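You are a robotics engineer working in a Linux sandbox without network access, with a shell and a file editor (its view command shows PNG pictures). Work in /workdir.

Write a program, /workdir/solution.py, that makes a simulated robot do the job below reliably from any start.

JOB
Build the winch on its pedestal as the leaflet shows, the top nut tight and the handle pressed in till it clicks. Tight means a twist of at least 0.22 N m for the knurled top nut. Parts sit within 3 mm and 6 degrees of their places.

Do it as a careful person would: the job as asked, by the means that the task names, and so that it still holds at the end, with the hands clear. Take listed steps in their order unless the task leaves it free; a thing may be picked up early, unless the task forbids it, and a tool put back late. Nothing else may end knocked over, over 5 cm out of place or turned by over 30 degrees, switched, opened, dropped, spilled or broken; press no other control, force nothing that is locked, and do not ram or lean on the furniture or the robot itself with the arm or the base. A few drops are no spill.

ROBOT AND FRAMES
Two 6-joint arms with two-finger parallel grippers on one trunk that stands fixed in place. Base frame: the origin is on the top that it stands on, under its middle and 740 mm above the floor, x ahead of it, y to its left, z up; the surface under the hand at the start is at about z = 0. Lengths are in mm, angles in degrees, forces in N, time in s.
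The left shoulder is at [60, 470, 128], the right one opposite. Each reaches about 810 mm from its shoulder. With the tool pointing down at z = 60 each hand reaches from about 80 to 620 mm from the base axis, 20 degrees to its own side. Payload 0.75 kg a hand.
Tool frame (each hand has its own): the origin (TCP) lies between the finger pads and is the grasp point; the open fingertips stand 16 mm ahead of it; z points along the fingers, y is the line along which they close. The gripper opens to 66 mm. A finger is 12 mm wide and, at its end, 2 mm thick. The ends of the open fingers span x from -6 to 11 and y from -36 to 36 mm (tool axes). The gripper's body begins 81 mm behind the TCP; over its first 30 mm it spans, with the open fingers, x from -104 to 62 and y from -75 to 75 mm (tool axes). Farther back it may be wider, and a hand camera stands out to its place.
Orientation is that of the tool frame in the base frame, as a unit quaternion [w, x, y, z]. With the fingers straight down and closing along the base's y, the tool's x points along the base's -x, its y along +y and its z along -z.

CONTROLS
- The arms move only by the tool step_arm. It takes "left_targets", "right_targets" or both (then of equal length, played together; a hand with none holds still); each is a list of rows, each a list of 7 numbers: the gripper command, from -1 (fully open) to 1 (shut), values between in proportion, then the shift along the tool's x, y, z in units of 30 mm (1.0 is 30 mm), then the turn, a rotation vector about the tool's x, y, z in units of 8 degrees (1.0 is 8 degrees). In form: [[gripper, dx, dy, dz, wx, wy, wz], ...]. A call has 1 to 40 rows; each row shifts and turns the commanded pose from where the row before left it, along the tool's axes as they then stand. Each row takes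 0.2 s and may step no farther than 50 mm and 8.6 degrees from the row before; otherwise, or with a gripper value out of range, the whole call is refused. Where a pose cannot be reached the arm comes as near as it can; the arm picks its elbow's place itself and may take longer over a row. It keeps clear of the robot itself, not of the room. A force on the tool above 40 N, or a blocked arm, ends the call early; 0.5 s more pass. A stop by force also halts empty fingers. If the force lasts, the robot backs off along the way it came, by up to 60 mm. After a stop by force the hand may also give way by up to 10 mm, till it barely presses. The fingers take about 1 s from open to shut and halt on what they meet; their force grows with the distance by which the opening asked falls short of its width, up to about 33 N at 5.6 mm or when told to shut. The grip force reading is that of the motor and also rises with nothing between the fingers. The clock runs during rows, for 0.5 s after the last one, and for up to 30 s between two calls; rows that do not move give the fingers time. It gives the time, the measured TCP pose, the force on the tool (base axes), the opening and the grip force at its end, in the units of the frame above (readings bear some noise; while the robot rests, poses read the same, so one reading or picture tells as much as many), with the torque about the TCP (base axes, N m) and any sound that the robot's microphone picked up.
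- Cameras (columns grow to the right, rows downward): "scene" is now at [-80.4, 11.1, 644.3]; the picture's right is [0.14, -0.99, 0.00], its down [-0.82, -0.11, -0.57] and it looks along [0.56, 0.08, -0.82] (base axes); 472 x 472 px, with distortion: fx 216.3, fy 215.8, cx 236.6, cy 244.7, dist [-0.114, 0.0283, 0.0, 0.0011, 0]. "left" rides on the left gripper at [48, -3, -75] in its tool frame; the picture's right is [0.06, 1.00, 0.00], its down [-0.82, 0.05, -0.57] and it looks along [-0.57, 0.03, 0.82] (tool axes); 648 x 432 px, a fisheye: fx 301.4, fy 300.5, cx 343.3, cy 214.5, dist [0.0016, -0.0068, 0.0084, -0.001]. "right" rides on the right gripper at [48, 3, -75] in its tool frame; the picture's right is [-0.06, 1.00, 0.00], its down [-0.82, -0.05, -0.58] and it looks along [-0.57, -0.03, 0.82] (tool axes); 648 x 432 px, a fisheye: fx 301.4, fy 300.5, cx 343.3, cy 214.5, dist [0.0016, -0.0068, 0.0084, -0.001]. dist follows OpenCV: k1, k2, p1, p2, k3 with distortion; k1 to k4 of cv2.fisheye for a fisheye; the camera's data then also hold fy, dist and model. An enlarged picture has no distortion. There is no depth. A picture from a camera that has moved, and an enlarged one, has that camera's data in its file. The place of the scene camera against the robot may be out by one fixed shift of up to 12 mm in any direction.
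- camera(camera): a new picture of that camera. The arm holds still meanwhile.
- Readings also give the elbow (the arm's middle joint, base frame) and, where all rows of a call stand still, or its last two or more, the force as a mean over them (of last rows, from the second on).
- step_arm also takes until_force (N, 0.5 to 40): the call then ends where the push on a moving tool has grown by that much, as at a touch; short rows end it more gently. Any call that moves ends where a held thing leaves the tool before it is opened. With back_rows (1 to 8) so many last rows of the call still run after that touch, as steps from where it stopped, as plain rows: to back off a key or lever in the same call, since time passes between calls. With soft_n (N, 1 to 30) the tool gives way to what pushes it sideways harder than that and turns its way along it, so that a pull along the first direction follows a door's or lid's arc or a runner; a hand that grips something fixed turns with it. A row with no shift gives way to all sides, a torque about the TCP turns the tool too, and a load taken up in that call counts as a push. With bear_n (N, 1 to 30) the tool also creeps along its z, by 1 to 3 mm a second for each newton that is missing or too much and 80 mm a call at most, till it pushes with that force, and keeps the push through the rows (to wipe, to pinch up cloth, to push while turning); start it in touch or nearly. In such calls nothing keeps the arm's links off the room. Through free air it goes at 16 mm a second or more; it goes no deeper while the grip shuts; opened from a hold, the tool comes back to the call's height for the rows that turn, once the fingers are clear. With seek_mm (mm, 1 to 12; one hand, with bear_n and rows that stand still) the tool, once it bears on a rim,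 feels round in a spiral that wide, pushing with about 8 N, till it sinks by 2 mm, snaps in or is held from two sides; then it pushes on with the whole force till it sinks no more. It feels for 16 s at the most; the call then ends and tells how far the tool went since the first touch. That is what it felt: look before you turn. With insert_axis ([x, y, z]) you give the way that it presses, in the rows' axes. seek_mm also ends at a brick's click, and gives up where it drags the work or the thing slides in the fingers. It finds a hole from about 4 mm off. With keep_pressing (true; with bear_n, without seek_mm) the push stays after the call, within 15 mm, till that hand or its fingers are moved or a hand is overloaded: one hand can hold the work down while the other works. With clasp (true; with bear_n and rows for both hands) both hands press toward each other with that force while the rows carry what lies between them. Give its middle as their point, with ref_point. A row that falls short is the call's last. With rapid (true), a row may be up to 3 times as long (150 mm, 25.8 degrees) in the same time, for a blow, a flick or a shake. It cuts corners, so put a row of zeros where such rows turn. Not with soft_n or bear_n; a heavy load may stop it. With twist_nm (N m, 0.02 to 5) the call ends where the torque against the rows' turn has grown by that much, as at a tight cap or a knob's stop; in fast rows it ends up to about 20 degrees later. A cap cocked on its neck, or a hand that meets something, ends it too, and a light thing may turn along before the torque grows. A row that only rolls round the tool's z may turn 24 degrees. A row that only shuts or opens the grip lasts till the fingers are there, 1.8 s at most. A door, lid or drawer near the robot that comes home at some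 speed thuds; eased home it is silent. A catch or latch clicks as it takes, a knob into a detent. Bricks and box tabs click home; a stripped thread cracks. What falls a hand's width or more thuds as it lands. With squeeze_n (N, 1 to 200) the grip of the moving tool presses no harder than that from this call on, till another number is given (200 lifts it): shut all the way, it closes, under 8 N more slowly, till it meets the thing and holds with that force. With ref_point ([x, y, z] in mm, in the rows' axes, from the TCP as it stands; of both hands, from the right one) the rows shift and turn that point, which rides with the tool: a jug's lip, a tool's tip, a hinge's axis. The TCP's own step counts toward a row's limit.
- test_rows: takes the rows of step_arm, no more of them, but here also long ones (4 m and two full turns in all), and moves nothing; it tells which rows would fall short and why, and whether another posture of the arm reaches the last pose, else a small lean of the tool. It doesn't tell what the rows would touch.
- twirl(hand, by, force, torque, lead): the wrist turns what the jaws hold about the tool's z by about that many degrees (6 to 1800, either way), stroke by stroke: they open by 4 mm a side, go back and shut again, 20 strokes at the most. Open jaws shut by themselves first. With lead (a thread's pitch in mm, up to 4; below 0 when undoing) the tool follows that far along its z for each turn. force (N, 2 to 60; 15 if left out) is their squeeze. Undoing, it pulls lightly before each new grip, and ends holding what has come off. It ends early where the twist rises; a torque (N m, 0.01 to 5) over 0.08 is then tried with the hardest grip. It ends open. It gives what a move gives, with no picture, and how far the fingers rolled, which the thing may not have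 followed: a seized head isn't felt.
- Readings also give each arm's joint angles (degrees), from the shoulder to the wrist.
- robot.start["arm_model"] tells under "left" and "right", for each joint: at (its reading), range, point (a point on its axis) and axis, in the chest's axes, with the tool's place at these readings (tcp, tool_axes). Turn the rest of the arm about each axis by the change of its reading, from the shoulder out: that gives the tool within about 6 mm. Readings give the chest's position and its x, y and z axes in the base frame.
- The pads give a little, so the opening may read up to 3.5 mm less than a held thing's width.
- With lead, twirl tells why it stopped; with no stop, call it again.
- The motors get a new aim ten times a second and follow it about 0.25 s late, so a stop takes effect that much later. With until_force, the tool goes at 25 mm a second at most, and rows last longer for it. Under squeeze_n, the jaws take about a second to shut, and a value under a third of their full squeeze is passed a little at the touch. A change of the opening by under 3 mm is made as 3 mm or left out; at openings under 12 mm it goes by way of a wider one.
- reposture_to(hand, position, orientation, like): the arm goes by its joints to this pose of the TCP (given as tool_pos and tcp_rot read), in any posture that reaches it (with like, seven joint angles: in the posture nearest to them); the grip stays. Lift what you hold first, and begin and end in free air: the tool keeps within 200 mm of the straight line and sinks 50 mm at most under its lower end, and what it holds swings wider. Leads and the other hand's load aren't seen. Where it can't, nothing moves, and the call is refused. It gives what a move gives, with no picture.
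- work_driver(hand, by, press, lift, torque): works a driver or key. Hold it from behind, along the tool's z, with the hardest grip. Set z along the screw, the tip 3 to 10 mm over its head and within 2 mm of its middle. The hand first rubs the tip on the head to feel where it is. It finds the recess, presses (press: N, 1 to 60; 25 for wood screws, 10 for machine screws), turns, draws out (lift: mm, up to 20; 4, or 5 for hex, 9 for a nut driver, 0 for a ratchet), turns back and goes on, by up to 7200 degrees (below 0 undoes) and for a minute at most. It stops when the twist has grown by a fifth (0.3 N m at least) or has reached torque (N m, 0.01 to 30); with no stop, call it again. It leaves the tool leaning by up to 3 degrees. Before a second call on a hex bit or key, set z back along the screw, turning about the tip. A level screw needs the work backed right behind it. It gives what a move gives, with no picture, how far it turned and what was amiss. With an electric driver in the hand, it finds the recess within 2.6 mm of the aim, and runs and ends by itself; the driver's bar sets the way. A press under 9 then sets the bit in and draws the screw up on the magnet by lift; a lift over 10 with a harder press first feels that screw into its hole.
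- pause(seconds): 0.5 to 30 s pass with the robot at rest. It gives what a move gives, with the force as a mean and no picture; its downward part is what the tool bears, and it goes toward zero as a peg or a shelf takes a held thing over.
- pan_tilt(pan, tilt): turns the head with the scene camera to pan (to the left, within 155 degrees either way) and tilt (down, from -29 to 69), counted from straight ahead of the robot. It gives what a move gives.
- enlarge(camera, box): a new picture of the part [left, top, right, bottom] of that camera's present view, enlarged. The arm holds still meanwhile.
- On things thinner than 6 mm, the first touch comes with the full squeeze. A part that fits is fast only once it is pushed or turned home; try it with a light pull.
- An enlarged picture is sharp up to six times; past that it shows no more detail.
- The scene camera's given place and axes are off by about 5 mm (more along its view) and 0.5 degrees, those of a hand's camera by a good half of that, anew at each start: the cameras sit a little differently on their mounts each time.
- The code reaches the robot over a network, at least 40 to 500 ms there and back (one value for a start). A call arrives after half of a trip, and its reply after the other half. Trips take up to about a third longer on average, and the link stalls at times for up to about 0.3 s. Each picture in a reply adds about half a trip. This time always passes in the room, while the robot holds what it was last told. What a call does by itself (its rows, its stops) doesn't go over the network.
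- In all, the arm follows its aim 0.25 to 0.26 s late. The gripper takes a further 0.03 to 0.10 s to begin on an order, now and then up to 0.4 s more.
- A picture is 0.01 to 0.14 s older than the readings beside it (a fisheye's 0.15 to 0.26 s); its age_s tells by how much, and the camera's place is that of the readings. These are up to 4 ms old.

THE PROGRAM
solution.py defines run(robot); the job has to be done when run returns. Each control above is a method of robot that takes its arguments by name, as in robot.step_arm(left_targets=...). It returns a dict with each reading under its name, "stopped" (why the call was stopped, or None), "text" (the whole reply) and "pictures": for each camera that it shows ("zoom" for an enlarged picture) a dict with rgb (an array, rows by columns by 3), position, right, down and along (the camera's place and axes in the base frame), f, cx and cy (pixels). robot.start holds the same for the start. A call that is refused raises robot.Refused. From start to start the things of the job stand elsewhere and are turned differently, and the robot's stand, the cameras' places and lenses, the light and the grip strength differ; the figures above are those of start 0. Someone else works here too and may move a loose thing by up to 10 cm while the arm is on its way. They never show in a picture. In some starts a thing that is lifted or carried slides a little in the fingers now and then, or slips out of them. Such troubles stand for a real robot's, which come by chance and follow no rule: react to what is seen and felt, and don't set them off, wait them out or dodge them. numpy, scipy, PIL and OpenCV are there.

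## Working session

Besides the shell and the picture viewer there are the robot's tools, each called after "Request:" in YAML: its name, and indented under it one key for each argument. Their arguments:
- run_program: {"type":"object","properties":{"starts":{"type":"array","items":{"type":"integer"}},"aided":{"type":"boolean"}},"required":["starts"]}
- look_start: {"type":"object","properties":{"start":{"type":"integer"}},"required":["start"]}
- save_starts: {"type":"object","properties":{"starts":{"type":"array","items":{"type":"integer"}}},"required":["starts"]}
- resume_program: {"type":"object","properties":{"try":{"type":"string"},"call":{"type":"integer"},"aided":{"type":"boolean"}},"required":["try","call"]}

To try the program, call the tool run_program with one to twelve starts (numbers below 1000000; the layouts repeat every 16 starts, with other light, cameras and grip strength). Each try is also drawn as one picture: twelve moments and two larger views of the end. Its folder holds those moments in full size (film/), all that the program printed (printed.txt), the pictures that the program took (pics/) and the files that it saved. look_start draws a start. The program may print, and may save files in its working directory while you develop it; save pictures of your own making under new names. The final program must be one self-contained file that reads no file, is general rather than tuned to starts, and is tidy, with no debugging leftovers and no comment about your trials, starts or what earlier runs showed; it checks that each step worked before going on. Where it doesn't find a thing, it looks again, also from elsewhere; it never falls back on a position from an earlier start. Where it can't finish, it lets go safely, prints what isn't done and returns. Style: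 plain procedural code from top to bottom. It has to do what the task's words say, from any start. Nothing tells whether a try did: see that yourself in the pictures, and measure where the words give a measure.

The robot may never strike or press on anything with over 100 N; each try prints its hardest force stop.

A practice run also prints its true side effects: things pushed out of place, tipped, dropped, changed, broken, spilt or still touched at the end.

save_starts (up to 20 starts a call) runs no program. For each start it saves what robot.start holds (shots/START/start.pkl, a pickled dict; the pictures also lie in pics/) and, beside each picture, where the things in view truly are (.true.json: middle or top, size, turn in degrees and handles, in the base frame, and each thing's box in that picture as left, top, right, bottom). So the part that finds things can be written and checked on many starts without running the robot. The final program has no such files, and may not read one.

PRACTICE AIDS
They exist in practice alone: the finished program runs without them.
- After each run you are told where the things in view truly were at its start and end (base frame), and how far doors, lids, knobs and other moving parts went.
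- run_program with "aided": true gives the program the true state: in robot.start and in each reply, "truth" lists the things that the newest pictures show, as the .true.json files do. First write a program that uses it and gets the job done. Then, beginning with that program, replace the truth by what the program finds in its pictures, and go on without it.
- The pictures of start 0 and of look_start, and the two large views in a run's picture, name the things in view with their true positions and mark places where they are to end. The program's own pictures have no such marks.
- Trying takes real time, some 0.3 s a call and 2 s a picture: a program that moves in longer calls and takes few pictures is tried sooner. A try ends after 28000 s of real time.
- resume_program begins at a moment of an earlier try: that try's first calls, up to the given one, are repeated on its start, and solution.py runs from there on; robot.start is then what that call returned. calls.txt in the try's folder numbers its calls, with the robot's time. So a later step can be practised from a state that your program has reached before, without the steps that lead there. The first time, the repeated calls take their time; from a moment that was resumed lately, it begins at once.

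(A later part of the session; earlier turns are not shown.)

Request:
run_program:
  starts: [32,34,35,36,41,42,44,47]
  aided: true

```text
start 32: the program crashed; ended at 363 s after 175 calls; force stops 0; side effects: none; picture: runs/044_start32/film.png
truly, at the start (base frame, mm): gear pin middle [648.0, -153.0, 15.0], turned 21.0 degrees; gear middle [524.0, 147.0, 6.0], turned 44.0 degrees; gear pin middle [369.0, -113.0, 15.0], turned 104.0 degrees; gear middle [314.0, -210.0, 6.0], turned 86.0 degrees; pawl middle [565.0, -144.0, 7.0], turned -152.0 degrees; pawl middle [433.0, -264.0, 7.0], turned 112.0 degrees; pawl middle [327.0, -155.0, 7.0], turned 128.0 degrees; pawl middle [283.0, -126.0, 7.0], turned -9.0 degrees; drum washer middle [495.0, -204.0, 15.0], turned -90.0 degrees; roller cage middle [386.0, -222.0, 12.0], turned -104.0 degrees; roller cage middle [632.0, -267.0, 12.0], turned -73.0 degrees; spacer middle [305.0, -289.0, 5.0], turned -46.0 degrees; drum middle [402.0, 284.0, 50.0], turned -89.0 degrees; deep jaw middle [340.0, 459.0, 17.0], turned 14.0 degrees; stripper ring middle [502.0, 48.0, 5.0], turned -38.0 degrees; flat jaw middle [272.0, 290.0, 8.0], turned 169.0 degrees
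truly, at the end (base frame, mm): gear pin middle [646.0, -154.0, 15.0], turned 20.0 degrees; gear middle [524.0, 147.0, 6.0], turned 44.0 degrees; gear pin middle [380.0, 135.0, 40.0], turned 108.0 degrees; gear middle [314.0, -210.0, 6.0], turned 86.0 degrees; pawl middle [433.0, -264.0, 7.0], turned 112.0 degrees; pawl middle [327.0, -155.0, 7.0], turned 128.0 degrees; pawl middle [283.0, -126.0, 7.0], turned -9.0 degrees; drum washer middle [495.0, -204.0, 15.0], turned -90.0 degrees; roller cage middle [386.0, -222.0, 12.0], turned -104.0 degrees; roller cage middle [632.0, -267.0, 12.0], turned -73.0 degrees; spacer middle [305.0, -289.0, 5.0], turned -46.0 degrees; drum middle [402.0, 284.0, 50.0], turned -89.0 degrees; deep jaw middle [340.0, 459.0, 17.0], turned 14.0 degrees; stripper ring middle [502.0, 48.0, 5.0], turned -38.0 degrees; flat jaw middle [272.0, 290.0, 8.0], turned 169.0 degrees; feeder arm middle [294.0, -26.0, 5.0], turned 92.0 degrees
Traceback (most recent call last):
  File "solution.py", line 2525, in run
    try: build(first); break
         ~~~~~^^^^^^^
  File "solution.py", line 2471, in build
    persist(fit_part, step)
    ~~~~~~~^^^^^^^^^^^^^^^^
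  File "solution.py", line 2428, in persist
    fear_lost()
    ~~~~~~~~~^^
  File "solution.py", line 2394, in fear_lost
    JOB['feared'] *= size > 0
TypeError: can't multiply sequence by non-int of type 'numpy.bool'

start 34: the program crashed; ended at 362 s after 204 calls; force stops 0; side effects: none; picture: runs/044_start34/film.png
truly, at the start (base frame, mm): gear pin middle [319.0, -367.0, 15.0], turned 167.0 degrees; gear middle [540.0, -288.0, 6.0], turned -173.0 degrees; gear pin middle [545.0, 47.0, 15.0], turned -89.0 degrees; gear middle [507.0, -121.0, 6.0], turned -17.0 degrees; pawl middle [272.0, -248.0, 7.0], turned 91.0 degrees; pawl middle [344.0, -246.0, 7.0], turned 6.0 degrees; pawl middle [334.0, -152.0, 7.0], turned -161.0 degrees; pawl middle [250.0, -204.0, 7.0], turned -159.0 degrees; drum washer middle [445.0, -354.0, 15.0], turned -90.0 degrees; roller cage middle [441.0, 31.0, 12.0], turned -104.0 degrees; roller cage middle [139.0, -280.0, 12.0], turned -128.0 degrees; spacer middle [267.0, -442.0, 5.0], turned -159.0 degrees; drum middle [299.0, 147.0, 50.0], turned 152.0 degrees; deep jaw middle [610.0, 273.0, 17.0], turned 4.0 degrees; stripper ring middle [88.0, 103.0, 5.0], turned 174.0 degrees; flat jaw middle [146.0, 311.0, 8.0], turned 63.0 degrees
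truly, at the end (base frame, mm): gear pin middle [330.0, -85.0, 40.0], turned 164.0 degrees; gear middle [540.0, -288.0, 6.0], turned -173.0 degrees; gear pin middle [330.0, -15.0, 40.0], turned 177.0 degrees; gear middle [492.0, -37.0, 6.0], turned -13.0 degrees; pawl middle [272.0, -248.0, 7.0], turned 91.0 degrees; pawl middle [334.0, -152.0, 7.0], turned -161.0 degrees; pawl middle [250.0, -204.0, 7.0], turned -159.0 degrees; drum washer middle [445.0, -354.0, 15.0], turned -90.0 degrees; roller cage middle [441.0, 31.0, 12.0], turned -104.0 degrees; roller cage middle [139.0, -280.0, 12.0], turned -128.0 degrees; spacer middle [267.0, -442.0, 5.0], turned -159.0 degrees; drum middle [299.0, 147.0, 50.0], turned 152.0 degrees; deep jaw middle [610.0, 273.0, 17.0], turned 4.0 degrees; stripper ring middle [88.0, 103.0, 5.0], turned 174.0 degrees; flat jaw middle [146.0, 311.0, 8.0], turned 63.0 degrees; feeder arm middle [134.0, -49.0, 5.0], turned 173.0 degrees
Traceback (most recent call last):
  File "solution.py", line 2525, in run
    try: build(first); break
         ~~~~~^^^^^^^
  File "solution.py", line 2471, in build
    persist(fit_part, step)
    ~~~~~~~^^^^^^^^^^^^^^^^
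  File "solution.py", line 2428, in persist
    fear_lost()
    ~~~~~~~~~^^
  File "solution.py", line 2394, in fear_lost
    JOB['feared'] *= size > 0
TypeError: can't multiply sequence by non-int of type 'numpy.bool'

start 35: the program crashed; ended at 250 s after 146 calls; force stops 0; side effects: none; picture: runs/044_start35/film.png
truly, at the start (base frame, mm): gear pin middle [280.0, -337.0, 15.0], turned -103.0 degrees; gear middle [194.0, -27.0, 6.0], turned 163.0 degrees; gear pin middle [297.0, -362.0, 15.0], turned 86.0 degrees; gear middle [112.0, -277.0, 6.0], turned -21.0 degrees; pawl middle [434.0, -148.0, 7.0], turned -93.0 degrees; pawl middle [313.0, -212.0, 7.0], turned -157.0 degrees; pawl middle [273.0, 43.0, 7.0], turned -75.0 degrees; pawl middle [184.0, -225.0, 7.0], turned 0.0 degrees; drum washer middle [495.0, -304.0, 15.0], turned -90.0 degrees; roller cage middle [505.0, -23.0, 12.0], turned 98.0 degrees; roller cage middle [275.0, -147.0, 12.0], turned 178.0 degrees; spacer middle [541.0, -396.0, 5.0], turned -115.0 degrees; drum middle [399.0, 168.0, 50.0], turned -88.0 degrees; deep jaw middle [408.0, 297.0, 17.0], turned -95.0 degrees; stripper ring middle [137.0, 46.0, 5.0], turned 179.0 degrees; flat jaw middle [161.0, 338.0, 8.0], turned -104.0 degrees
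truly, at the end (base frame, mm): gear pin middle [261.0, -334.0, 4.0], turned -29.0 degrees; gear middle [194.0, -27.0, 6.0], turned 163.0 degrees; gear pin middle [297.0, -362.0, 15.0], turned 86.0 degrees; gear middle [112.0, -277.0, 6.0], turned -21.0 degrees; pawl middle [434.0, -148.0, 7.0], turned -93.0 degrees; pawl middle [273.0, 43.0, 7.0], turned -75.0 degrees; drum washer middle [495.0, -304.0, 15.0], turned -90.0 degrees; roller cage middle [505.0, -23.0, 12.0], turned 98.0 degrees; roller cage middle [275.0, -147.0, 12.0], turned 178.0 degrees; spacer middle [541.0, -396.0, 5.0], turned -115.0 degrees; drum middle [399.0, 168.0, 50.0], turned -88.0 degrees; deep jaw middle [408.0, 297.0, 17.0], turned -95.0 degrees; stripper ring middle [137.0, 46.0, 5.0], turned 179.0 degrees; flat jaw middle [161.0, 338.0, 8.0], turned -104.0 degrees; feeder arm middle [381.0, -392.0, 5.0], turned -88.0 degrees; spindle middle [495.0, -145.0, 65.0], turned -90.0 degrees
Traceback (most recent call last):
  File "solution.py", line 2525, in run
    try: build(first); break
         ~~~~~^^^^^^^
  File "solution.py", line 2471, in build
    persist(fit_part, step)
    ~~~~~~~^^^^^^^^^^^^^^^^
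  File "solution.py", line 2428, in persist
    fear_lost()
    ~~~~~~~~~^^
  File "solution.py", line 2394, in fear_lost
    JOB['feared'] *= size > 0
TypeError: can't multiply sequence by non-int of type 'numpy.bool'

start 36: the program crashed; ended at 317 s after 164 calls; force stops 0; side effects: none; picture: runs/044_start36/film.png
truly, at the start (base frame, mm): gear pin middle [565.0, 206.0, 15.0], turned -99.0 degrees; gear middle [344.0, -91.0, 6.0], turned 3.0 degrees; gear middle [595.0, -87.0, 6.0], turned 132.0 degrees; pawl middle [386.0, -23.0, 7.0], turned -94.0 degrees; pawl middle [415.0, -28.0, 7.0], turned -38.0 degrees; pawl middle [324.0, 60.0, 7.0], turned -25.0 degrees; pawl middle [262.0, 182.0, 7.0], turned -45.0 degrees; drum washer middle [495.0, -104.0, 15.0], turned -90.0 degrees; roller cage middle [224.0, -116.0, 12.0], turned 78.0 degrees; roller cage middle [210.0, 189.0, 12.0], turned -78.0 degrees; spacer middle [512.0, 123.0, 5.0], turned -87.0 degrees; drum middle [405.0, 370.0, 50.0], turned -177.0 degrees; deep jaw middle [408.0, 603.0, 17.0], turned -154.0 degrees; stripper ring middle [497.0, 239.0, 5.0], turned -128.0 degrees; flat jaw middle [208.0, 532.0, 8.0], turned -7.0 degrees; feeder arm middle [328.0, -170.0, 5.0], turned -34.0 degrees
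truly, at the end (base frame, mm): gear pin middle [497.0, 249.0, 4.0], turned -46.0 degrees; gear middle [344.0, -91.0, 6.0], turned 3.0 degrees; gear middle [595.0, -87.0, 6.0], turned 132.0 degrees; pawl middle [386.0, -23.0, 7.0], turned -94.0 degrees; pawl middle [415.0, -28.0, 7.0], turned -38.0 degrees; pawl middle [324.0, 60.0, 7.0], turned -25.0 degrees; pawl middle [262.0, 182.0, 7.0], turned -45.0 degrees; drum washer middle [495.0, -104.0, 15.0], turned -90.0 degrees; roller cage middle [224.0, -116.0, 12.0], turned 78.0 degrees; roller cage middle [210.0, 189.0, 12.0], turned -78.0 degrees; spacer middle [512.0, 123.0, 5.0], turned -87.0 degrees; drum middle [405.0, 370.0, 50.0], turned -177.0 degrees; deep jaw middle [408.0, 603.0, 17.0], turned -154.0 degrees; stripper ring middle [499.0, 240.0, 5.0], turned -127.0 degrees; flat jaw middle [208.0, 532.0, 8.0], turned -7.0 degrees; feeder arm middle [328.0, -170.0, 5.0], turned -34.0 degrees
Traceback (most recent call last):
  File "solution.py", line 2525, in run
    try: build(first); break
         ~~~~~^^^^^^^
  File "solution.py", line 2471, in build
    persist(fit_part, step)
    ~~~~~~~^^^^^^^^^^^^^^^^
  File "solution.py", line 2428, in persist
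    fear_lost()
    ~~~~~~~~~^^
  File "solution.py", line 2394, in fear_lost
    JOB['feared'] *= size > 0
TypeError: can't multiply sequence by non-int of type 'numpy.bool'

start 41: the program crashed; ended at 277 s after 147 calls; force stops 0; side effects: none; picture: runs/044_start41/film.png
truly, at the start (base frame, mm): gear pin middle [150.0, -329.0, 15.0], turned 145.0 degrees; gear middle [293.0, -71.0, 6.0], turned -67.0 degrees; gear pin middle [236.0, -2.0, 15.0], turned -79.0 degrees; gear middle [88.0, 50.0, 6.0], turned 179.0 degrees; pawl middle [144.0, 47.0, 7.0], turned -3.0 degrees; pawl middle [389.0, 99.0, 7.0], turned -1.0 degrees; pawl middle [175.0, -183.0, 7.0], turned 47.0 degrees; pawl middle [94.0, -111.0, 7.0], turned -178.0 degrees; drum washer middle [395.0, -204.0, 15.0], turned -90.0 degrees; roller cage middle [-2.0, 175.0, 12.0], turned 152.0 degrees; roller cage middle [141.0, 205.0, 12.0], turned -90.0 degrees; spacer middle [202.0, -241.0, 5.0], turned -47.0 degrees; drum middle [299.0, 341.0, 50.0], turned 116.0 degrees; deep jaw middle [376.0, 565.0, 17.0], turned -50.0 degrees; stripper ring middle [147.0, 283.0, 5.0], turned -96.0 degrees; flat jaw middle [18.0, 276.0, 8.0], turned -14.0 degrees
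truly, at the end (base frame, mm): gear pin middle [150.0, -329.0, 15.0], turned 145.0 degrees; gear middle [293.0, -71.0, 6.0], turned -67.0 degrees; gear pin middle [51.0, 214.0, 4.0], turned -117.0 degrees; gear middle [88.0, 50.0, 6.0], turned 179.0 degrees; pawl middle [144.0, 47.0, 7.0], turned -3.0 degrees; pawl middle [389.0, 99.0, 7.0], turned -1.0 degrees; pawl middle [175.0, -183.0, 7.0], turned 47.0 degrees; pawl middle [94.0, -111.0, 7.0], turned -178.0 degrees; drum washer middle [395.0, -204.0, 15.0], turned -90.0 degrees; roller cage middle [-5.0, 174.0, 12.0], turned 154.0 degrees; roller cage middle [142.0, 205.0, 12.0], turned -90.0 degrees; spacer middle [202.0, -241.0, 5.0], turned -47.0 degrees; drum middle [299.0, 341.0, 50.0], turned 116.0 degrees; deep jaw middle [376.0, 565.0, 17.0], turned -50.0 degrees; stripper ring middle [147.0, 283.0, 5.0], turned -96.0 degrees; flat jaw middle [18.0, 276.0, 8.0], turned -14.0 degrees
Traceback (most recent call last):
  File "solution.py", line 2525, in run
    try: build(first); break
         ~~~~~^^^^^^^
  File "solution.py", line 2471, in build
    persist(fit_part, step)
    ~~~~~~~^^^^^^^^^^^^^^^^
  File "solution.py", line 2428, in persist
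    fear_lost()
    ~~~~~~~~~^^
  File "solution.py", line 2394, in fear_lost
    JOB['feared'] *= size > 0
TypeError: can't multiply sequence by non-int of type 'numpy.bool'

start 42: the program crashed; ended at 317 s after 169 calls; force stops 0; side effects: none; picture: runs/044_start42/film.png
truly, at the start (base frame, mm): gear pin middle [574.0, 21.0, 15.0], turned 56.0 degrees; gear middle [103.0, -134.0, 6.0], turned -62.0 degrees; gear pin middle [502.0, 88.0, 15.0], turned 28.0 degrees; gear middle [201.0, -220.0, 6.0], turned -155.0 degrees; pawl middle [173.0, -144.0, 7.0], turned 62.0 degrees; pawl middle [541.0, 12.0, 7.0], turned 121.0 degrees; pawl middle [243.0, -102.0, 7.0], turned -163.0 degrees; pawl middle [267.0, -152.0, 7.0], turned -20.0 degrees; drum washer middle [495.0, -204.0, 15.0], turned -90.0 degrees; roller cage middle [397.0, -34.0, 12.0], turned 75.0 degrees; roller cage middle [286.0, -40.0, 12.0], turned -14.0 degrees; spacer middle [659.0, -141.0, 5.0], turned -147.0 degrees; drum middle [373.0, 320.0, 50.0], turned -158.0 degrees; deep jaw middle [383.0, 465.0, 17.0], turned -83.0 degrees; stripper ring middle [137.0, 95.0, 5.0], turned 26.0 degrees; flat jaw middle [183.0, 249.0, 8.0], turned -114.0 degrees
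truly, at the end (base frame, mm): gear pin middle [574.0, 21.0, 15.0], turned 56.0 degrees; gear middle [103.0, -134.0, 6.0], turned -62.0 degrees; gear pin middle [399.0, 151.0, 29.0], turned -111.0 degrees; gear middle [201.0, -220.0, 6.0], turned -155.0 degrees; pawl middle [173.0, -144.0, 7.0], turned 62.0 degrees; pawl middle [541.0, 12.0, 7.0], turned 121.0 degrees; pawl middle [243.0, -102.0, 7.0], turned -163.0 degrees; pawl middle [267.0, -152.0, 7.0], turned -20.0 degrees; drum washer middle [495.0, -204.0, 15.0], turned -90.0 degrees; roller cage middle [397.0, -34.0, 12.0], turned 75.0 degrees; roller cage middle [286.0, -40.0, 12.0], turned -14.0 degrees; spacer middle [659.0, -141.0, 5.0], turned -147.0 degrees; drum middle [373.0, 320.0, 50.0], turned -158.0 degrees; deep jaw middle [383.0, 465.0, 17.0], turned -83.0 degrees; stripper ring middle [137.0, 95.0, 5.0], turned 26.0 degrees; flat jaw middle [183.0, 249.0, 8.0], turned -114.0 degrees
Traceback (most recent call last):
  File "solution.py", line 2525, in run
    try: build(first); break
         ~~~~~^^^^^^^
  File "solution.py", line 2471, in build
    persist(fit_part, step)
    ~~~~~~~^^^^^^^^^^^^^^^^
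  File "solution.py", line 2428, in persist
    fear_lost()
    ~~~~~~~~~^^
  File "solution.py", line 2394, in fear_lost
    JOB['feared'] *= size > 0
TypeError: can't multiply sequence by non-int of type 'numpy.bool'

start 44: the program crashed; ended at 415 s after 221 calls; force stops 0; side effects: none; picture: runs/044_start44/film.png
truly, at the start (base frame, mm): gear pin middle [212.0, -218.0, 15.0], turned 6.0 degrees; gear middle [205.0, -91.0, 6.0], turned -28.0 degrees; gear pin middle [506.0, 216.0, 15.0], turned 131.0 degrees; gear middle [148.0, -322.0, 6.0], turned 105.0 degrees; pawl middle [478.0, 124.0, 7.0], turned 125.0 degrees; pawl middle [386.0, -66.0, 7.0], turned 148.0 degrees; pawl middle [373.0, -150.0, 7.0], turned 149.0 degrees; pawl middle [527.0, -184.0, 7.0], turned -75.0 degrees; drum washer middle [445.0, -204.0, 15.0], turned -90.0 degrees; roller cage middle [273.0, -52.0, 12.0], turned 149.0 degrees; roller cage middle [192.0, 9.0, 12.0], turned -82.0 degrees; spacer middle [333.0, -226.0, 5.0], turned -80.0 degrees; drum middle [350.0, 246.0, 50.0], turned 125.0 degrees; deep jaw middle [258.0, 430.0, 17.0], turned -91.0 degrees; stripper ring middle [145.0, 157.0, 5.0], turned 158.0 degrees; flat jaw middle [189.0, 582.0, 8.0], turned -49.0 degrees
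truly, at the end (base frame, mm): gear pin middle [330.0, 65.0, 40.0], turned -56.0 degrees; gear middle [204.0, -93.0, 6.0], turned -30.0 degrees; gear pin middle [330.0, 135.0, 40.0], turned -62.0 degrees; gear middle [148.0, -322.0, 6.0], turned 105.0 degrees; pawl middle [478.0, 124.0, 7.0], turned 125.0 degrees; pawl middle [386.0, -66.0, 7.0], turned 148.0 degrees; pawl middle [373.0, -150.0, 7.0], turned 149.0 degrees; drum washer middle [445.0, -204.0, 15.0], turned -90.0 degrees; roller cage middle [273.0, -52.0, 12.0], turned 149.0 degrees; roller cage middle [192.0, 9.0, 12.0], turned -82.0 degrees; spacer middle [333.0, -226.0, 5.0], turned -80.0 degrees; drum middle [350.0, 246.0, 50.0], turned 125.0 degrees; deep jaw middle [258.0, 430.0, 17.0], turned -91.0 degrees; stripper ring middle [145.0, 157.0, 5.0], turned 158.0 degrees; flat jaw middle [189.0, 582.0, 8.0], turned -49.0 degrees; feeder arm middle [335.0, -354.0, 5.0], turned 2.0 degrees
Traceback (most recent call last):
  File "solution.py", line 2525, in run
    try: build(first); break
         ~~~~~^^^^^^^
  File "solution.py", line 2471, in build
    persist(fit_part, step)
    ~~~~~~~^^^^^^^^^^^^^^^^
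  File "solution.py", line 2428, in persist
    fear_lost()
    ~~~~~~~~~^^
  File "solution.py", line 2394, in fear_lost
    JOB['feared'] *= size > 0
TypeError: can't multiply sequence by non-int of type 'numpy.bool'

start 47: the program crashed; ended at 441 s after 250 calls; force stops 0; side effects: none; picture: runs/044_start47/film.png
truly, at the start (base frame, mm): gear pin middle [539.0, 72.0, 15.0], turned -13.0 degrees; gear middle [495.0, 12.0, 6.0], turned -112.0 degrees; gear pin middle [552.0, -175.0, 15.0], turned -176.0 degrees; gear middle [262.0, -164.0, 6.0], turned -155.0 degrees; pawl middle [318.0, -145.0, 7.0], turned -52.0 degrees; pawl middle [263.0, 67.0, 7.0], turned -36.0 degrees; pawl middle [169.0, -198.0, 7.0], turned 98.0 degrees; pawl middle [510.0, -56.0, 7.0], turned 167.0 degrees; drum washer middle [495.0, -304.0, 15.0], turned -90.0 degrees; roller cage middle [476.0, -399.0, 12.0], turned -129.0 degrees; roller cage middle [215.0, -424.0, 12.0], turned -155.0 degrees; spacer middle [235.0, -47.0, 5.0], turned 64.0 degrees; drum middle [353.0, 197.0, 50.0], turned -94.0 degrees; deep jaw middle [407.0, 324.0, 17.0], turned -83.0 degrees; stripper ring middle [134.0, 13.0, 5.0], turned 82.0 degrees; flat jaw middle [175.0, 305.0, 8.0], turned -120.0 degrees
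truly, at the end (base frame, mm): gear pin middle [380.0, 35.0, 40.0], turned -56.0 degrees; gear middle [544.0, -71.0, 6.0], turned -50.0 degrees; gear pin middle [380.0, -35.0, 40.0], turned -147.0 degrees; gear middle [380.0, 35.0, 43.0], turned 179.0 degrees; pawl middle [318.0, -145.0, 7.0], turned -52.0 degrees; pawl middle [263.0, 67.0, 7.0], turned -36.0 degrees; pawl middle [169.0, -198.0, 7.0], turned 98.0 degrees; pawl middle [556.0, -34.0, 3.0], turned -69.0 degrees; drum washer middle [495.0, -304.0, 15.0], turned -90.0 degrees; roller cage middle [476.0, -399.0, 12.0], turned -129.0 degrees; roller cage middle [215.0, -424.0, 12.0], turned -155.0 degrees; spacer middle [235.0, -47.0, 5.0], turned 64.0 degrees; drum middle [353.0, 197.0, 50.0], turned -94.0 degrees; deep jaw middle [407.0, 324.0, 17.0], turned -83.0 degrees; stripper ring middle [134.0, 13.0, 5.0], turned 82.0 degrees; flat jaw middle [175.0, 305.0, 8.0], turned -120.0 degrees
Traceback (most recent call last):
  File "solution.py", line 2525, in run
    try: build(first); break
         ~~~~~^^^^^^^
  File "solution.py", line 2471, in build
    persist(fit_part, step)
    ~~~~~~~^^^^^^^^^^^^^^^^
  File "solution.py", line 2428, in persist
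    fear_lost()
    ~~~~~~~~~^^
  File "solution.py", line 2394, in fear_lost
    JOB['feared'] *= size > 0
TypeError: can't multiply sequence by non-int of type 'numpy.bool'
```

```bash
cd /workdir; cat /tmp/mc1.txt | tail -40; ps aux | grep python | head; wc -l src/*.py; cat src/85_hunt.py
```

```text
61 8 12 pawl [543. -75.] [ 156. -175.] no hand can take the pawl 0
agent    11297  0.0  0.0   4320  2596 ?        S    07:46   0:00 grep python
   163 src/00_head.py
    69 src/10_geometry.py
   207 src/20_arm.py
   172 src/30_paths.py
   223 src/40_vision.py
   162 src/50_calibrate.py
    39 src/55_pedestal.py
   250 src/60_parts.py
   256 src/65_survey.py
   262 src/70_plan.py
   427 src/80_handle.py
   179 src/85_hunt.py
    79 src/90_run.py
  2488 total
# ---------------------------------------------------------------- finding a part that has fallen or been moved

def attitudes(kind):
    """Turns that cover all the ways in which a part may lie."""
    alike = KINDS[kind].get('alike')
    step, spins = (18, range(0, 360, 18)) if alike == 360 else (11.25, (0, 7.5, 15) if kind == 'gear' else (0,))
    return np.array([about(2, way) @ about(1, lean) @ about(2, spin)
                     for lean in np.arange(0, 91 if kind in EITHER_WAY_UP else 181, step)
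                     for way in np.linspace(0, 360, 1 + int(360 / step * np.sin(np.radians(lean))), endpoint=False)
                     for spin in spins])


def spread_edges(picture, thing, at, spacing):
    """A thing's pose in a camera's frame, its visible edges, about so far apart in the picture, and their weight."""
    seen = inv(picture['pose']) @ at
    edges = visible_edges(thing, at, inv(seen)[:3, 3])
    cells = np.round(project(picture, carry(seen, edges[:, :3])) / picture['scale'] / spacing)
    edges = edges[np.unique(cells @ (1, 1000), return_index=True)[1]]
    return seen, edges, len(edges) ** 0.25


def rough_poses(pictures, thing, point, cell):
    """The few poses of a part, in any attitude and up to 20 cells from a point, that match some pictures best."""
    kind = thing['kind']
    poses = shift(*point) @ attitudes(kind) @ shift(*-middle_of(kind))
    grid = cell * np.array(list(itertools.product(range(-20, 21), repeat=3)))
    slides = [pixels(picture, point + grid) - pixels(picture, point) for picture in pictures]
    scores, cells = np.zeros(len(poses)), {}
    for k, at in enumerate(poses):
        total = 0
        for index, picture in enumerate(pictures):
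            seen, edges, weight = spread_edges(picture, thing, at, 3 * cell)
            match, shrink = match_map(picture, seen, edges, 30 * cell * picture['scale'])
            if index not in cells:
                cells[index] = np.clip(np.round(slides[index] / shrink).astype(int) + len(match) // 2, 0,
                                       len(match) - 1) @ (1, len(match))
            total = total + weight * match.ravel()[cells[index]]
        scores[k], poses[k] = total.max(), shift(*grid[total.argmax()]) @ at
    scores *= np.interp(sunk(thing, poses), (2, 8), (1, 0.3))
    axes, best = poses[:, :3, (0 if KINDS[kind].get('alike') == 360 else 2):3], []
    for attempt in range(16 if kind == 'pawl' else 10):
        best.append(scores.argmax())
        scores[norm(axes - axes[best[-1]], axis=(1, 2)) < 0.3] = -9
    return poses[best]


def sunk(thing, at):
    """How deep the most of a part at this pose would be inside other things."""
    points = carry(at, part_balls(thing['kind'])[:, :3])
    return -np.median(distances(np.insert(points, 3, 0, axis=-1), known_blocks(thing)), axis=-1)


def polished(pictures, thing, at, cell):
    """A rough pose improved by ever smaller random trials, and how well it matches."""
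    middle, random = shift(*middle_of(thing['kind'])), np.random.default_rng(0)
    for fine, step in itertools.product((cell, cell / 2, cell / 4), (1.2, 0.8, 0.5, 0.3)):
        x = random.normal(size=(6, 120)) * (np.arange(120) > 0) * fine * step
        turns = x[3:] * 80 / size_of(thing['kind'])
        tries = at @ middle @ shift(*x[:3]) @ about(0, turns[0]) @ about(1, turns[1]) @ about(2, turns[2]) @ inv(middle)
        matches = np.zeros(len(tries))
        for picture in pictures:
            _, edges, weight = spread_edges(picture, thing, at, 3 * fine)
            matches += weight * match_poses(picture, inv(picture['pose']) @ tries, edges, fine * picture['scale'])
        at = tries[matches.argmax()]
    return matches.max(), at


def any_pose(pictures, thing, point):
    """The pose of a part that may lie anyhow round a point, from pictures from two sides, and the share of its edges
    met. Where it can be, the part is taken to lie flat, and on the top or on the pedestal."""
    kind, middle = thing['kind'], middle_of(thing['kind'])
    cell = max(size_of(kind) / 21, 0.6)
    for picture in pictures:
        picture['scale'] = picture['f'] / carry(inv(picture['pose']), point)[2]
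    at = max((polished(pictures, thing, at, cell) for at in rough_poses(pictures, thing, point, cell)), key=lambda fit: fit[0])[1]
    spin = 12 if 'alike' in KINDS[kind] else 0.01
    at, share = measure(pictures, dict(thing, pose=at), [6, 6, 6, 12, 12, spin], pivot=middle)
    if abs(at[2, 2]) > 0.95:
        flat = shift(*carry(at, middle)) @ about(2, heading(at[:, 0])) @ about(0, 180 * (at[2, 2] < 0)) @ shift(*-middle)
        flat, flat_share = measure(pictures, dict(thing, pose=flat), [6, 6, 6, 0.01, 0.01, spin], 2, pivot=middle)
        if flat_share > share - 0.1:
            at, share = flat, flat_share
    gaps = np.array(LEVELS) - carry(at, part_balls(kind)[:, :3])[:, 2].min()
    lower = gaps[abs(gaps).argmin()]
    return shift(0, 0, lower * (abs(lower) < 6)) @ at, share * (sunk(thing, at) < 5)


def traces_of(views, thing):
    """Points where some overviews show a blob of a part's colour that no known thing explains, the likeliest first."""
    kind, blocks = thing['kind'], known_blocks()
    colour, rest = PAINT[kind][0], min(radius_of(kind), height_of(kind) / 2)
    warm = pedestal_blocks() + furniture_blocks(('rack', 'stand')) if colour not in ('brass', 'yellow') else []
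    points = np.stack(np.meshgrid(np.arange(-50, 750, 4.0), np.arange(-570, 700, 4.0),
                                  rest + np.array([0, 10, 20, 30, 45, 70, 100, 130, 160, POST_TOP])), -1).reshape(-1, 3)
    apart = distances(np.insert(points, 3, 0, axis=1), blocks)
    points = points[(apart > -3) & (apart < rest + 8)]
    points = np.resize(points, (len(points) // 1000 + 1, 1000, 3))
    blur = 0.55 * MAP_SCALE * np.sqrt(radius_of(kind) * size_of(kind))
    total, seen = 0, 0.5
    for view in views:
        free = np.float32(free_pixels(view, [b for b in blocks if b not in warm]))
        shows = np.maximum(colour_map(view, colour) * free, np.float32(0.7) * colour_map(view, 'not mat') * free_pixels(view, blocks))
        near, around = (cv2.GaussianBlur(np.dstack([shows / 255, free]), (0, 0), sigma) for sigma in (blur, 2 * blur + 12))
        spots = pixels(view, points)
        weight = sample(near[..., 1], spots)
        total, seen = total + weight * sample(near[..., 0] - around[..., 0] / (around[..., 1] + 0.05), spots), seen + weight
    points = points.reshape(-1, 3)
    merit = (total / seen).ravel() * np.interp(norm(points[:, :2] - thing['pose'][:2, 3], axis=1), (60, 300), (1, 0.6))
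    for name, place in JOB['absent']:
        merit[norm(points - place, axis=1) < 15 * (name == kind)] *= 0.3
    traces = []
    while merit.max() > 0.02 and len(traces) < 5:
        traces.append(points[merit.argmax()])
        merit[norm(points[:, :2] - traces[-1][:2], axis=1) < max(size_of(kind), 15)] = 0
    return traces


def pin_down(thing, point):
    """Looks closely from two sides for a part that may lie anyhow round a point. Tells whether it is there."""
    kind, size = thing['kind'], size_of(thing['kind'])
    h, pictures = 'left' if point[1] > 0 else 'right', []
    around = np.vstack([circle(1.4 * size + 18, point[2] + z, point[:2], 12)[:, :3] for z in (-15, 15)])
    park(OTHER[h])
    for attempt in range(2):
        face(h, point, np.array((130, 170)) + 2 * size, unlike=[picture['pose'][:3, 3] for picture in pictures])
        pictures.append(snap(h, carry(inv(camera_pose(h, ARM[h]['q'])), around), 0))
        note_keep(pictures[-1], True)  #D
    at, share = any_pose(pictures, thing, point)
    note('pin down', kind, point, carry(at, middle_of(kind)), 'lean', lean_of(at), 'share', share)  #D
    twins = [other for other in JOB['things'] if other['kind'] == kind and other['state'] in ('loose', 'built')
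             and norm(carry(other['pose'], middle_of(kind)) - carry(at, middle_of(kind))) < 6]
    if share < 0.4 or twins:
        JOB['absent'].append((kind, point))
        return False
    thing.update(pose=at, state='loose')
    return True


def fell_in(thing):
    """Tells whether a part that was lost over the seat of the present step has come to rest on it."""
    step = STEPS[JOB['done']]
    if step['kind'] != thing['kind'] or is_done(step):
        return False
    last, seat = thing['pose'], seat_of(step)
    if norm((last - seat)[:2, 3]) < 40 and last[2, 3] > seat[2, 3] - 5:
        h = 'left' if seat[1, 3] > 0 else 'right'
        park(OTHER[h])
        thing.update(pose=seat @ about(2, heading((inv(seat) @ last)[:, 0]) * (step['kind'] != 'pawl')), state='built', step=step)
        if not inspect(h, thing, False):
            thing.update(pose=last, state='lost')
    return thing['state'] == 'built'


def lost_things():
    return [thing for thing in JOB['things'] if thing['state'] == 'lost']


def fear_lost():
    """Whatever is lost may lie anywhere, also on top of the post."""
    size = max([size_of(thing['kind']) if thing['kind'] != 'handle' else 70 for thing in lost_things()], default=0)
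    JOB['feared'] = [block(300, 0, 5, 1.7 * size, 0, 600, 800), block(*JOB['pedestal'][:2, 3], 15 + size / 2, POST_TOP + size)]
    JOB['feared'] *= size > 0


def hunt():
    """Looks for the lost parts: round where they were last seen, on their seats, and then all over the top."""
    first = [thing['pose'][:2, 3] + aside for thing in lost_things()[:1] for aside in ((0, 0), (70, 70), (-70, -70))]
    views = []
    for lookouts, least in [(first, 0.65)] + ROUNDS:
        views += tour(lookouts) if lost_things() else []
        for thing in lost_things():
            for point in traces_of(views, thing) if thing['kind'] != 'handle' else ():
                with contextlib.suppress(Trouble):
                    if pin_down(thing, point):
                        break
            if thing['state'] == 'lost':
                fell_in(thing)
        recognise(views, least)
        if views: note_views(views)  #D
```

```bash
cd /workdir; cat src/90_run.py; cat t/drop.py t/m_rec.py
```

```text
def clear_hands():
    """Sets what a hand still holds back down, and draws both arms back."""
    for h in HANDS:
        if ARM[h]['thing']:
            park(OTHER[h])
            set_down(h, ARM[h]['thing']['pose'])
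    for h in sorted(HANDS, key=lambda h: -hand_pose(h)[2, 3]):
        park(h)


def persist(action, *arguments):
    """Does a step. After a mishap it clears the hands, looks for what is lost and tries again in another way."""
    JOB['tried'] = []
    for attempt in range(8):
        try:
            if attempt:
                fear_lost()
                clear_hands()
                hunt()
                JOB['feared'] = []
            return action(*arguments)
        except (Trouble, JOB['robot'].Refused) as trouble:
            reason = str(trouble)
            note('TROUBLE', reason)  #D
            note_state('trouble')  #D
    raise Trouble(reason)


def size_up(handle):
    """The handle lies in the way till the last step, so its pose has to be known well from the first."""
    if handle['state'] == 'lost':
        raise Trouble('no handle is to be seen')
    look_closely('left' if carry(handle['pose'], grip_point('handle'))[1] > 0 else 'right', handle)


def get_ready():
    """Finds the pedestal, learns where the hands truly are, and finds the parts."""
    JOB['unknown'] = unsurveyed(190, 500)
    clear_hands()
    find_pedestal()
    JOB['unknown'] = unsurveyed(140, JOB['pedestal'][0, 3] + 190)
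    for h in HANDS:
        find_fingers(h)
        calibrate(h)
        park(h)
    views = survey()
    JOB['unknown'] = strange_blocks(views) + JOB['unknown'][1:] * missing('leaflet')
    note('strange', len(JOB['unknown']), list(JOB['furniture']))  #D
    persist(size_up, JOB['things'][-1])


def build(first=0):
    for number, step in enumerate(STEPS[first:], first):
        kind, JOB['done'] = step['kind'], number
        note_state('step%02d' % number)  #D
        if kind == 'drum':
            persist(make_way)
        if kind == 'deep jaw':
            persist(turn_to, built('drum'), 90)
        persist(fit_part, step)
        if kind in ('feeder', 'handle'):
            persist(turn_to, built(kind), step['seat'][3])
        if kind == 'nut':
            persist(tighten, built(kind))
    JOB['done'] = len(STEPS)


def run(robot):
    wake_up(robot)
    try:
        get_ready()
        build()
    except (Trouble, robot.Refused) as trouble:
        print('Not done: %s. Still to fit: %s.' % (trouble, ', '.join(step['kind'] for step in STEPS[JOB['done']:])))
    try:
        clear_hands()
    except (Trouble, robot.Refused) as trouble:
        print('The hands could not be cleared: %s.' % trouble)
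    note_end()  #D
NAMES={'gear pin':'pin','drum washer':'washer','roller cage':'cage','stripper ring':'ring','feeder arm':'feeder','knurled top nut':'nut','lock-in handle':'handle'}
def let_fall(h,thing,goal,rng,early=0.3):
    """practice only: the fingers open somewhere on the way"""
    arm=ARM[h]
    if rng.random()<early:
        way=list(line(h,hand_pose(h),shift(0,0,6)@hand_pose(h))); k=0; aims=[arm['aim']]*2
    else:
        way=route(h,goal,all_obstacles()); aims=spaced(h,[arm['aim']]+[q+droop(h,q)[0] for q in way],0.7)
        aims=aims+aims[-1:]*3; k=int(rng.integers(1,len(aims)-1))
        while k>36: play(h,aims[:20]); aims=aims[20:]; k-=20
    part=[arm['aim']]+aims[:k+2]; tools=chain(h,part)[2]
    steps=[six_of(inv(a)@b)/[30,30,30,8,8,8] for a,b in zip(tools,tools[1:])]
    grip=float(np.clip(1-(arm['width']+7)/33,-1,1))
    reply=JOB['robot'].step_arm(**{h+'_targets':[[1.0 if i<k else grip]+s.tolist() for i,s in enumerate(steps)]})
    arm['aim'],arm['grip']=part[-1],grip; take_readings(reply); note_call(h,reply)
    if reply['stopped']: arm['aim'],arm['adrift']=arm['q']+droop(h,arm['q'])[0],True
    at=pose_of(thing); note('DROPPED',thing['kind'],at[:3,3]-JOB['pedestal'][:3,3],k)
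    part_with(h,at,'lost'); return at
def run(robot):
    global travel
    wake_up(robot)
    seed=int(abs(sum(robot.start['left_tool_pos']))*10); rng=np.random.default_rng(seed)
    P={'pin':.5,'pawl':.4,'cage':.5,'spindle':.8,'drum':.35,'handle':.35,'flat jaw':0,'deep jaw':.15,'feeder':.3}
    todo=[rng.random()<P.get(s['kind'],.2) for s in STEPS]; old=travel
    def travel(h,goal):
        th=ARM[h]['thing']
        if th and todo[JOB['done']]:
            todo[JOB['done']]=False
            if ARM[h]['adrift']: reposture(h,ARM[h]['aim'])
            let_fall(h,th,goal,rng,0.15); raise Trouble('the %s was let fall'%th['kind'])
        old(h,goal)
    get_ready(); failed=[]; first=0
    while first<20:
        try: build(first); break
        except (Trouble,robot.Refused) as e:
            k=JOB['done']; failed.append((k,STEPS[k]['kind'],str(e))); note('GAVE UP',k,str(e)); first=k+1
            if STEPS[k]['kind'] not in('pawl','gear','pin') : break
            for t in lost_things(): t['state']='gone'
            try: clear_hands()
            except Trouble: break
    try: clear_hands()
    except Trouble: pass
    print('failed',failed); note_end()
```

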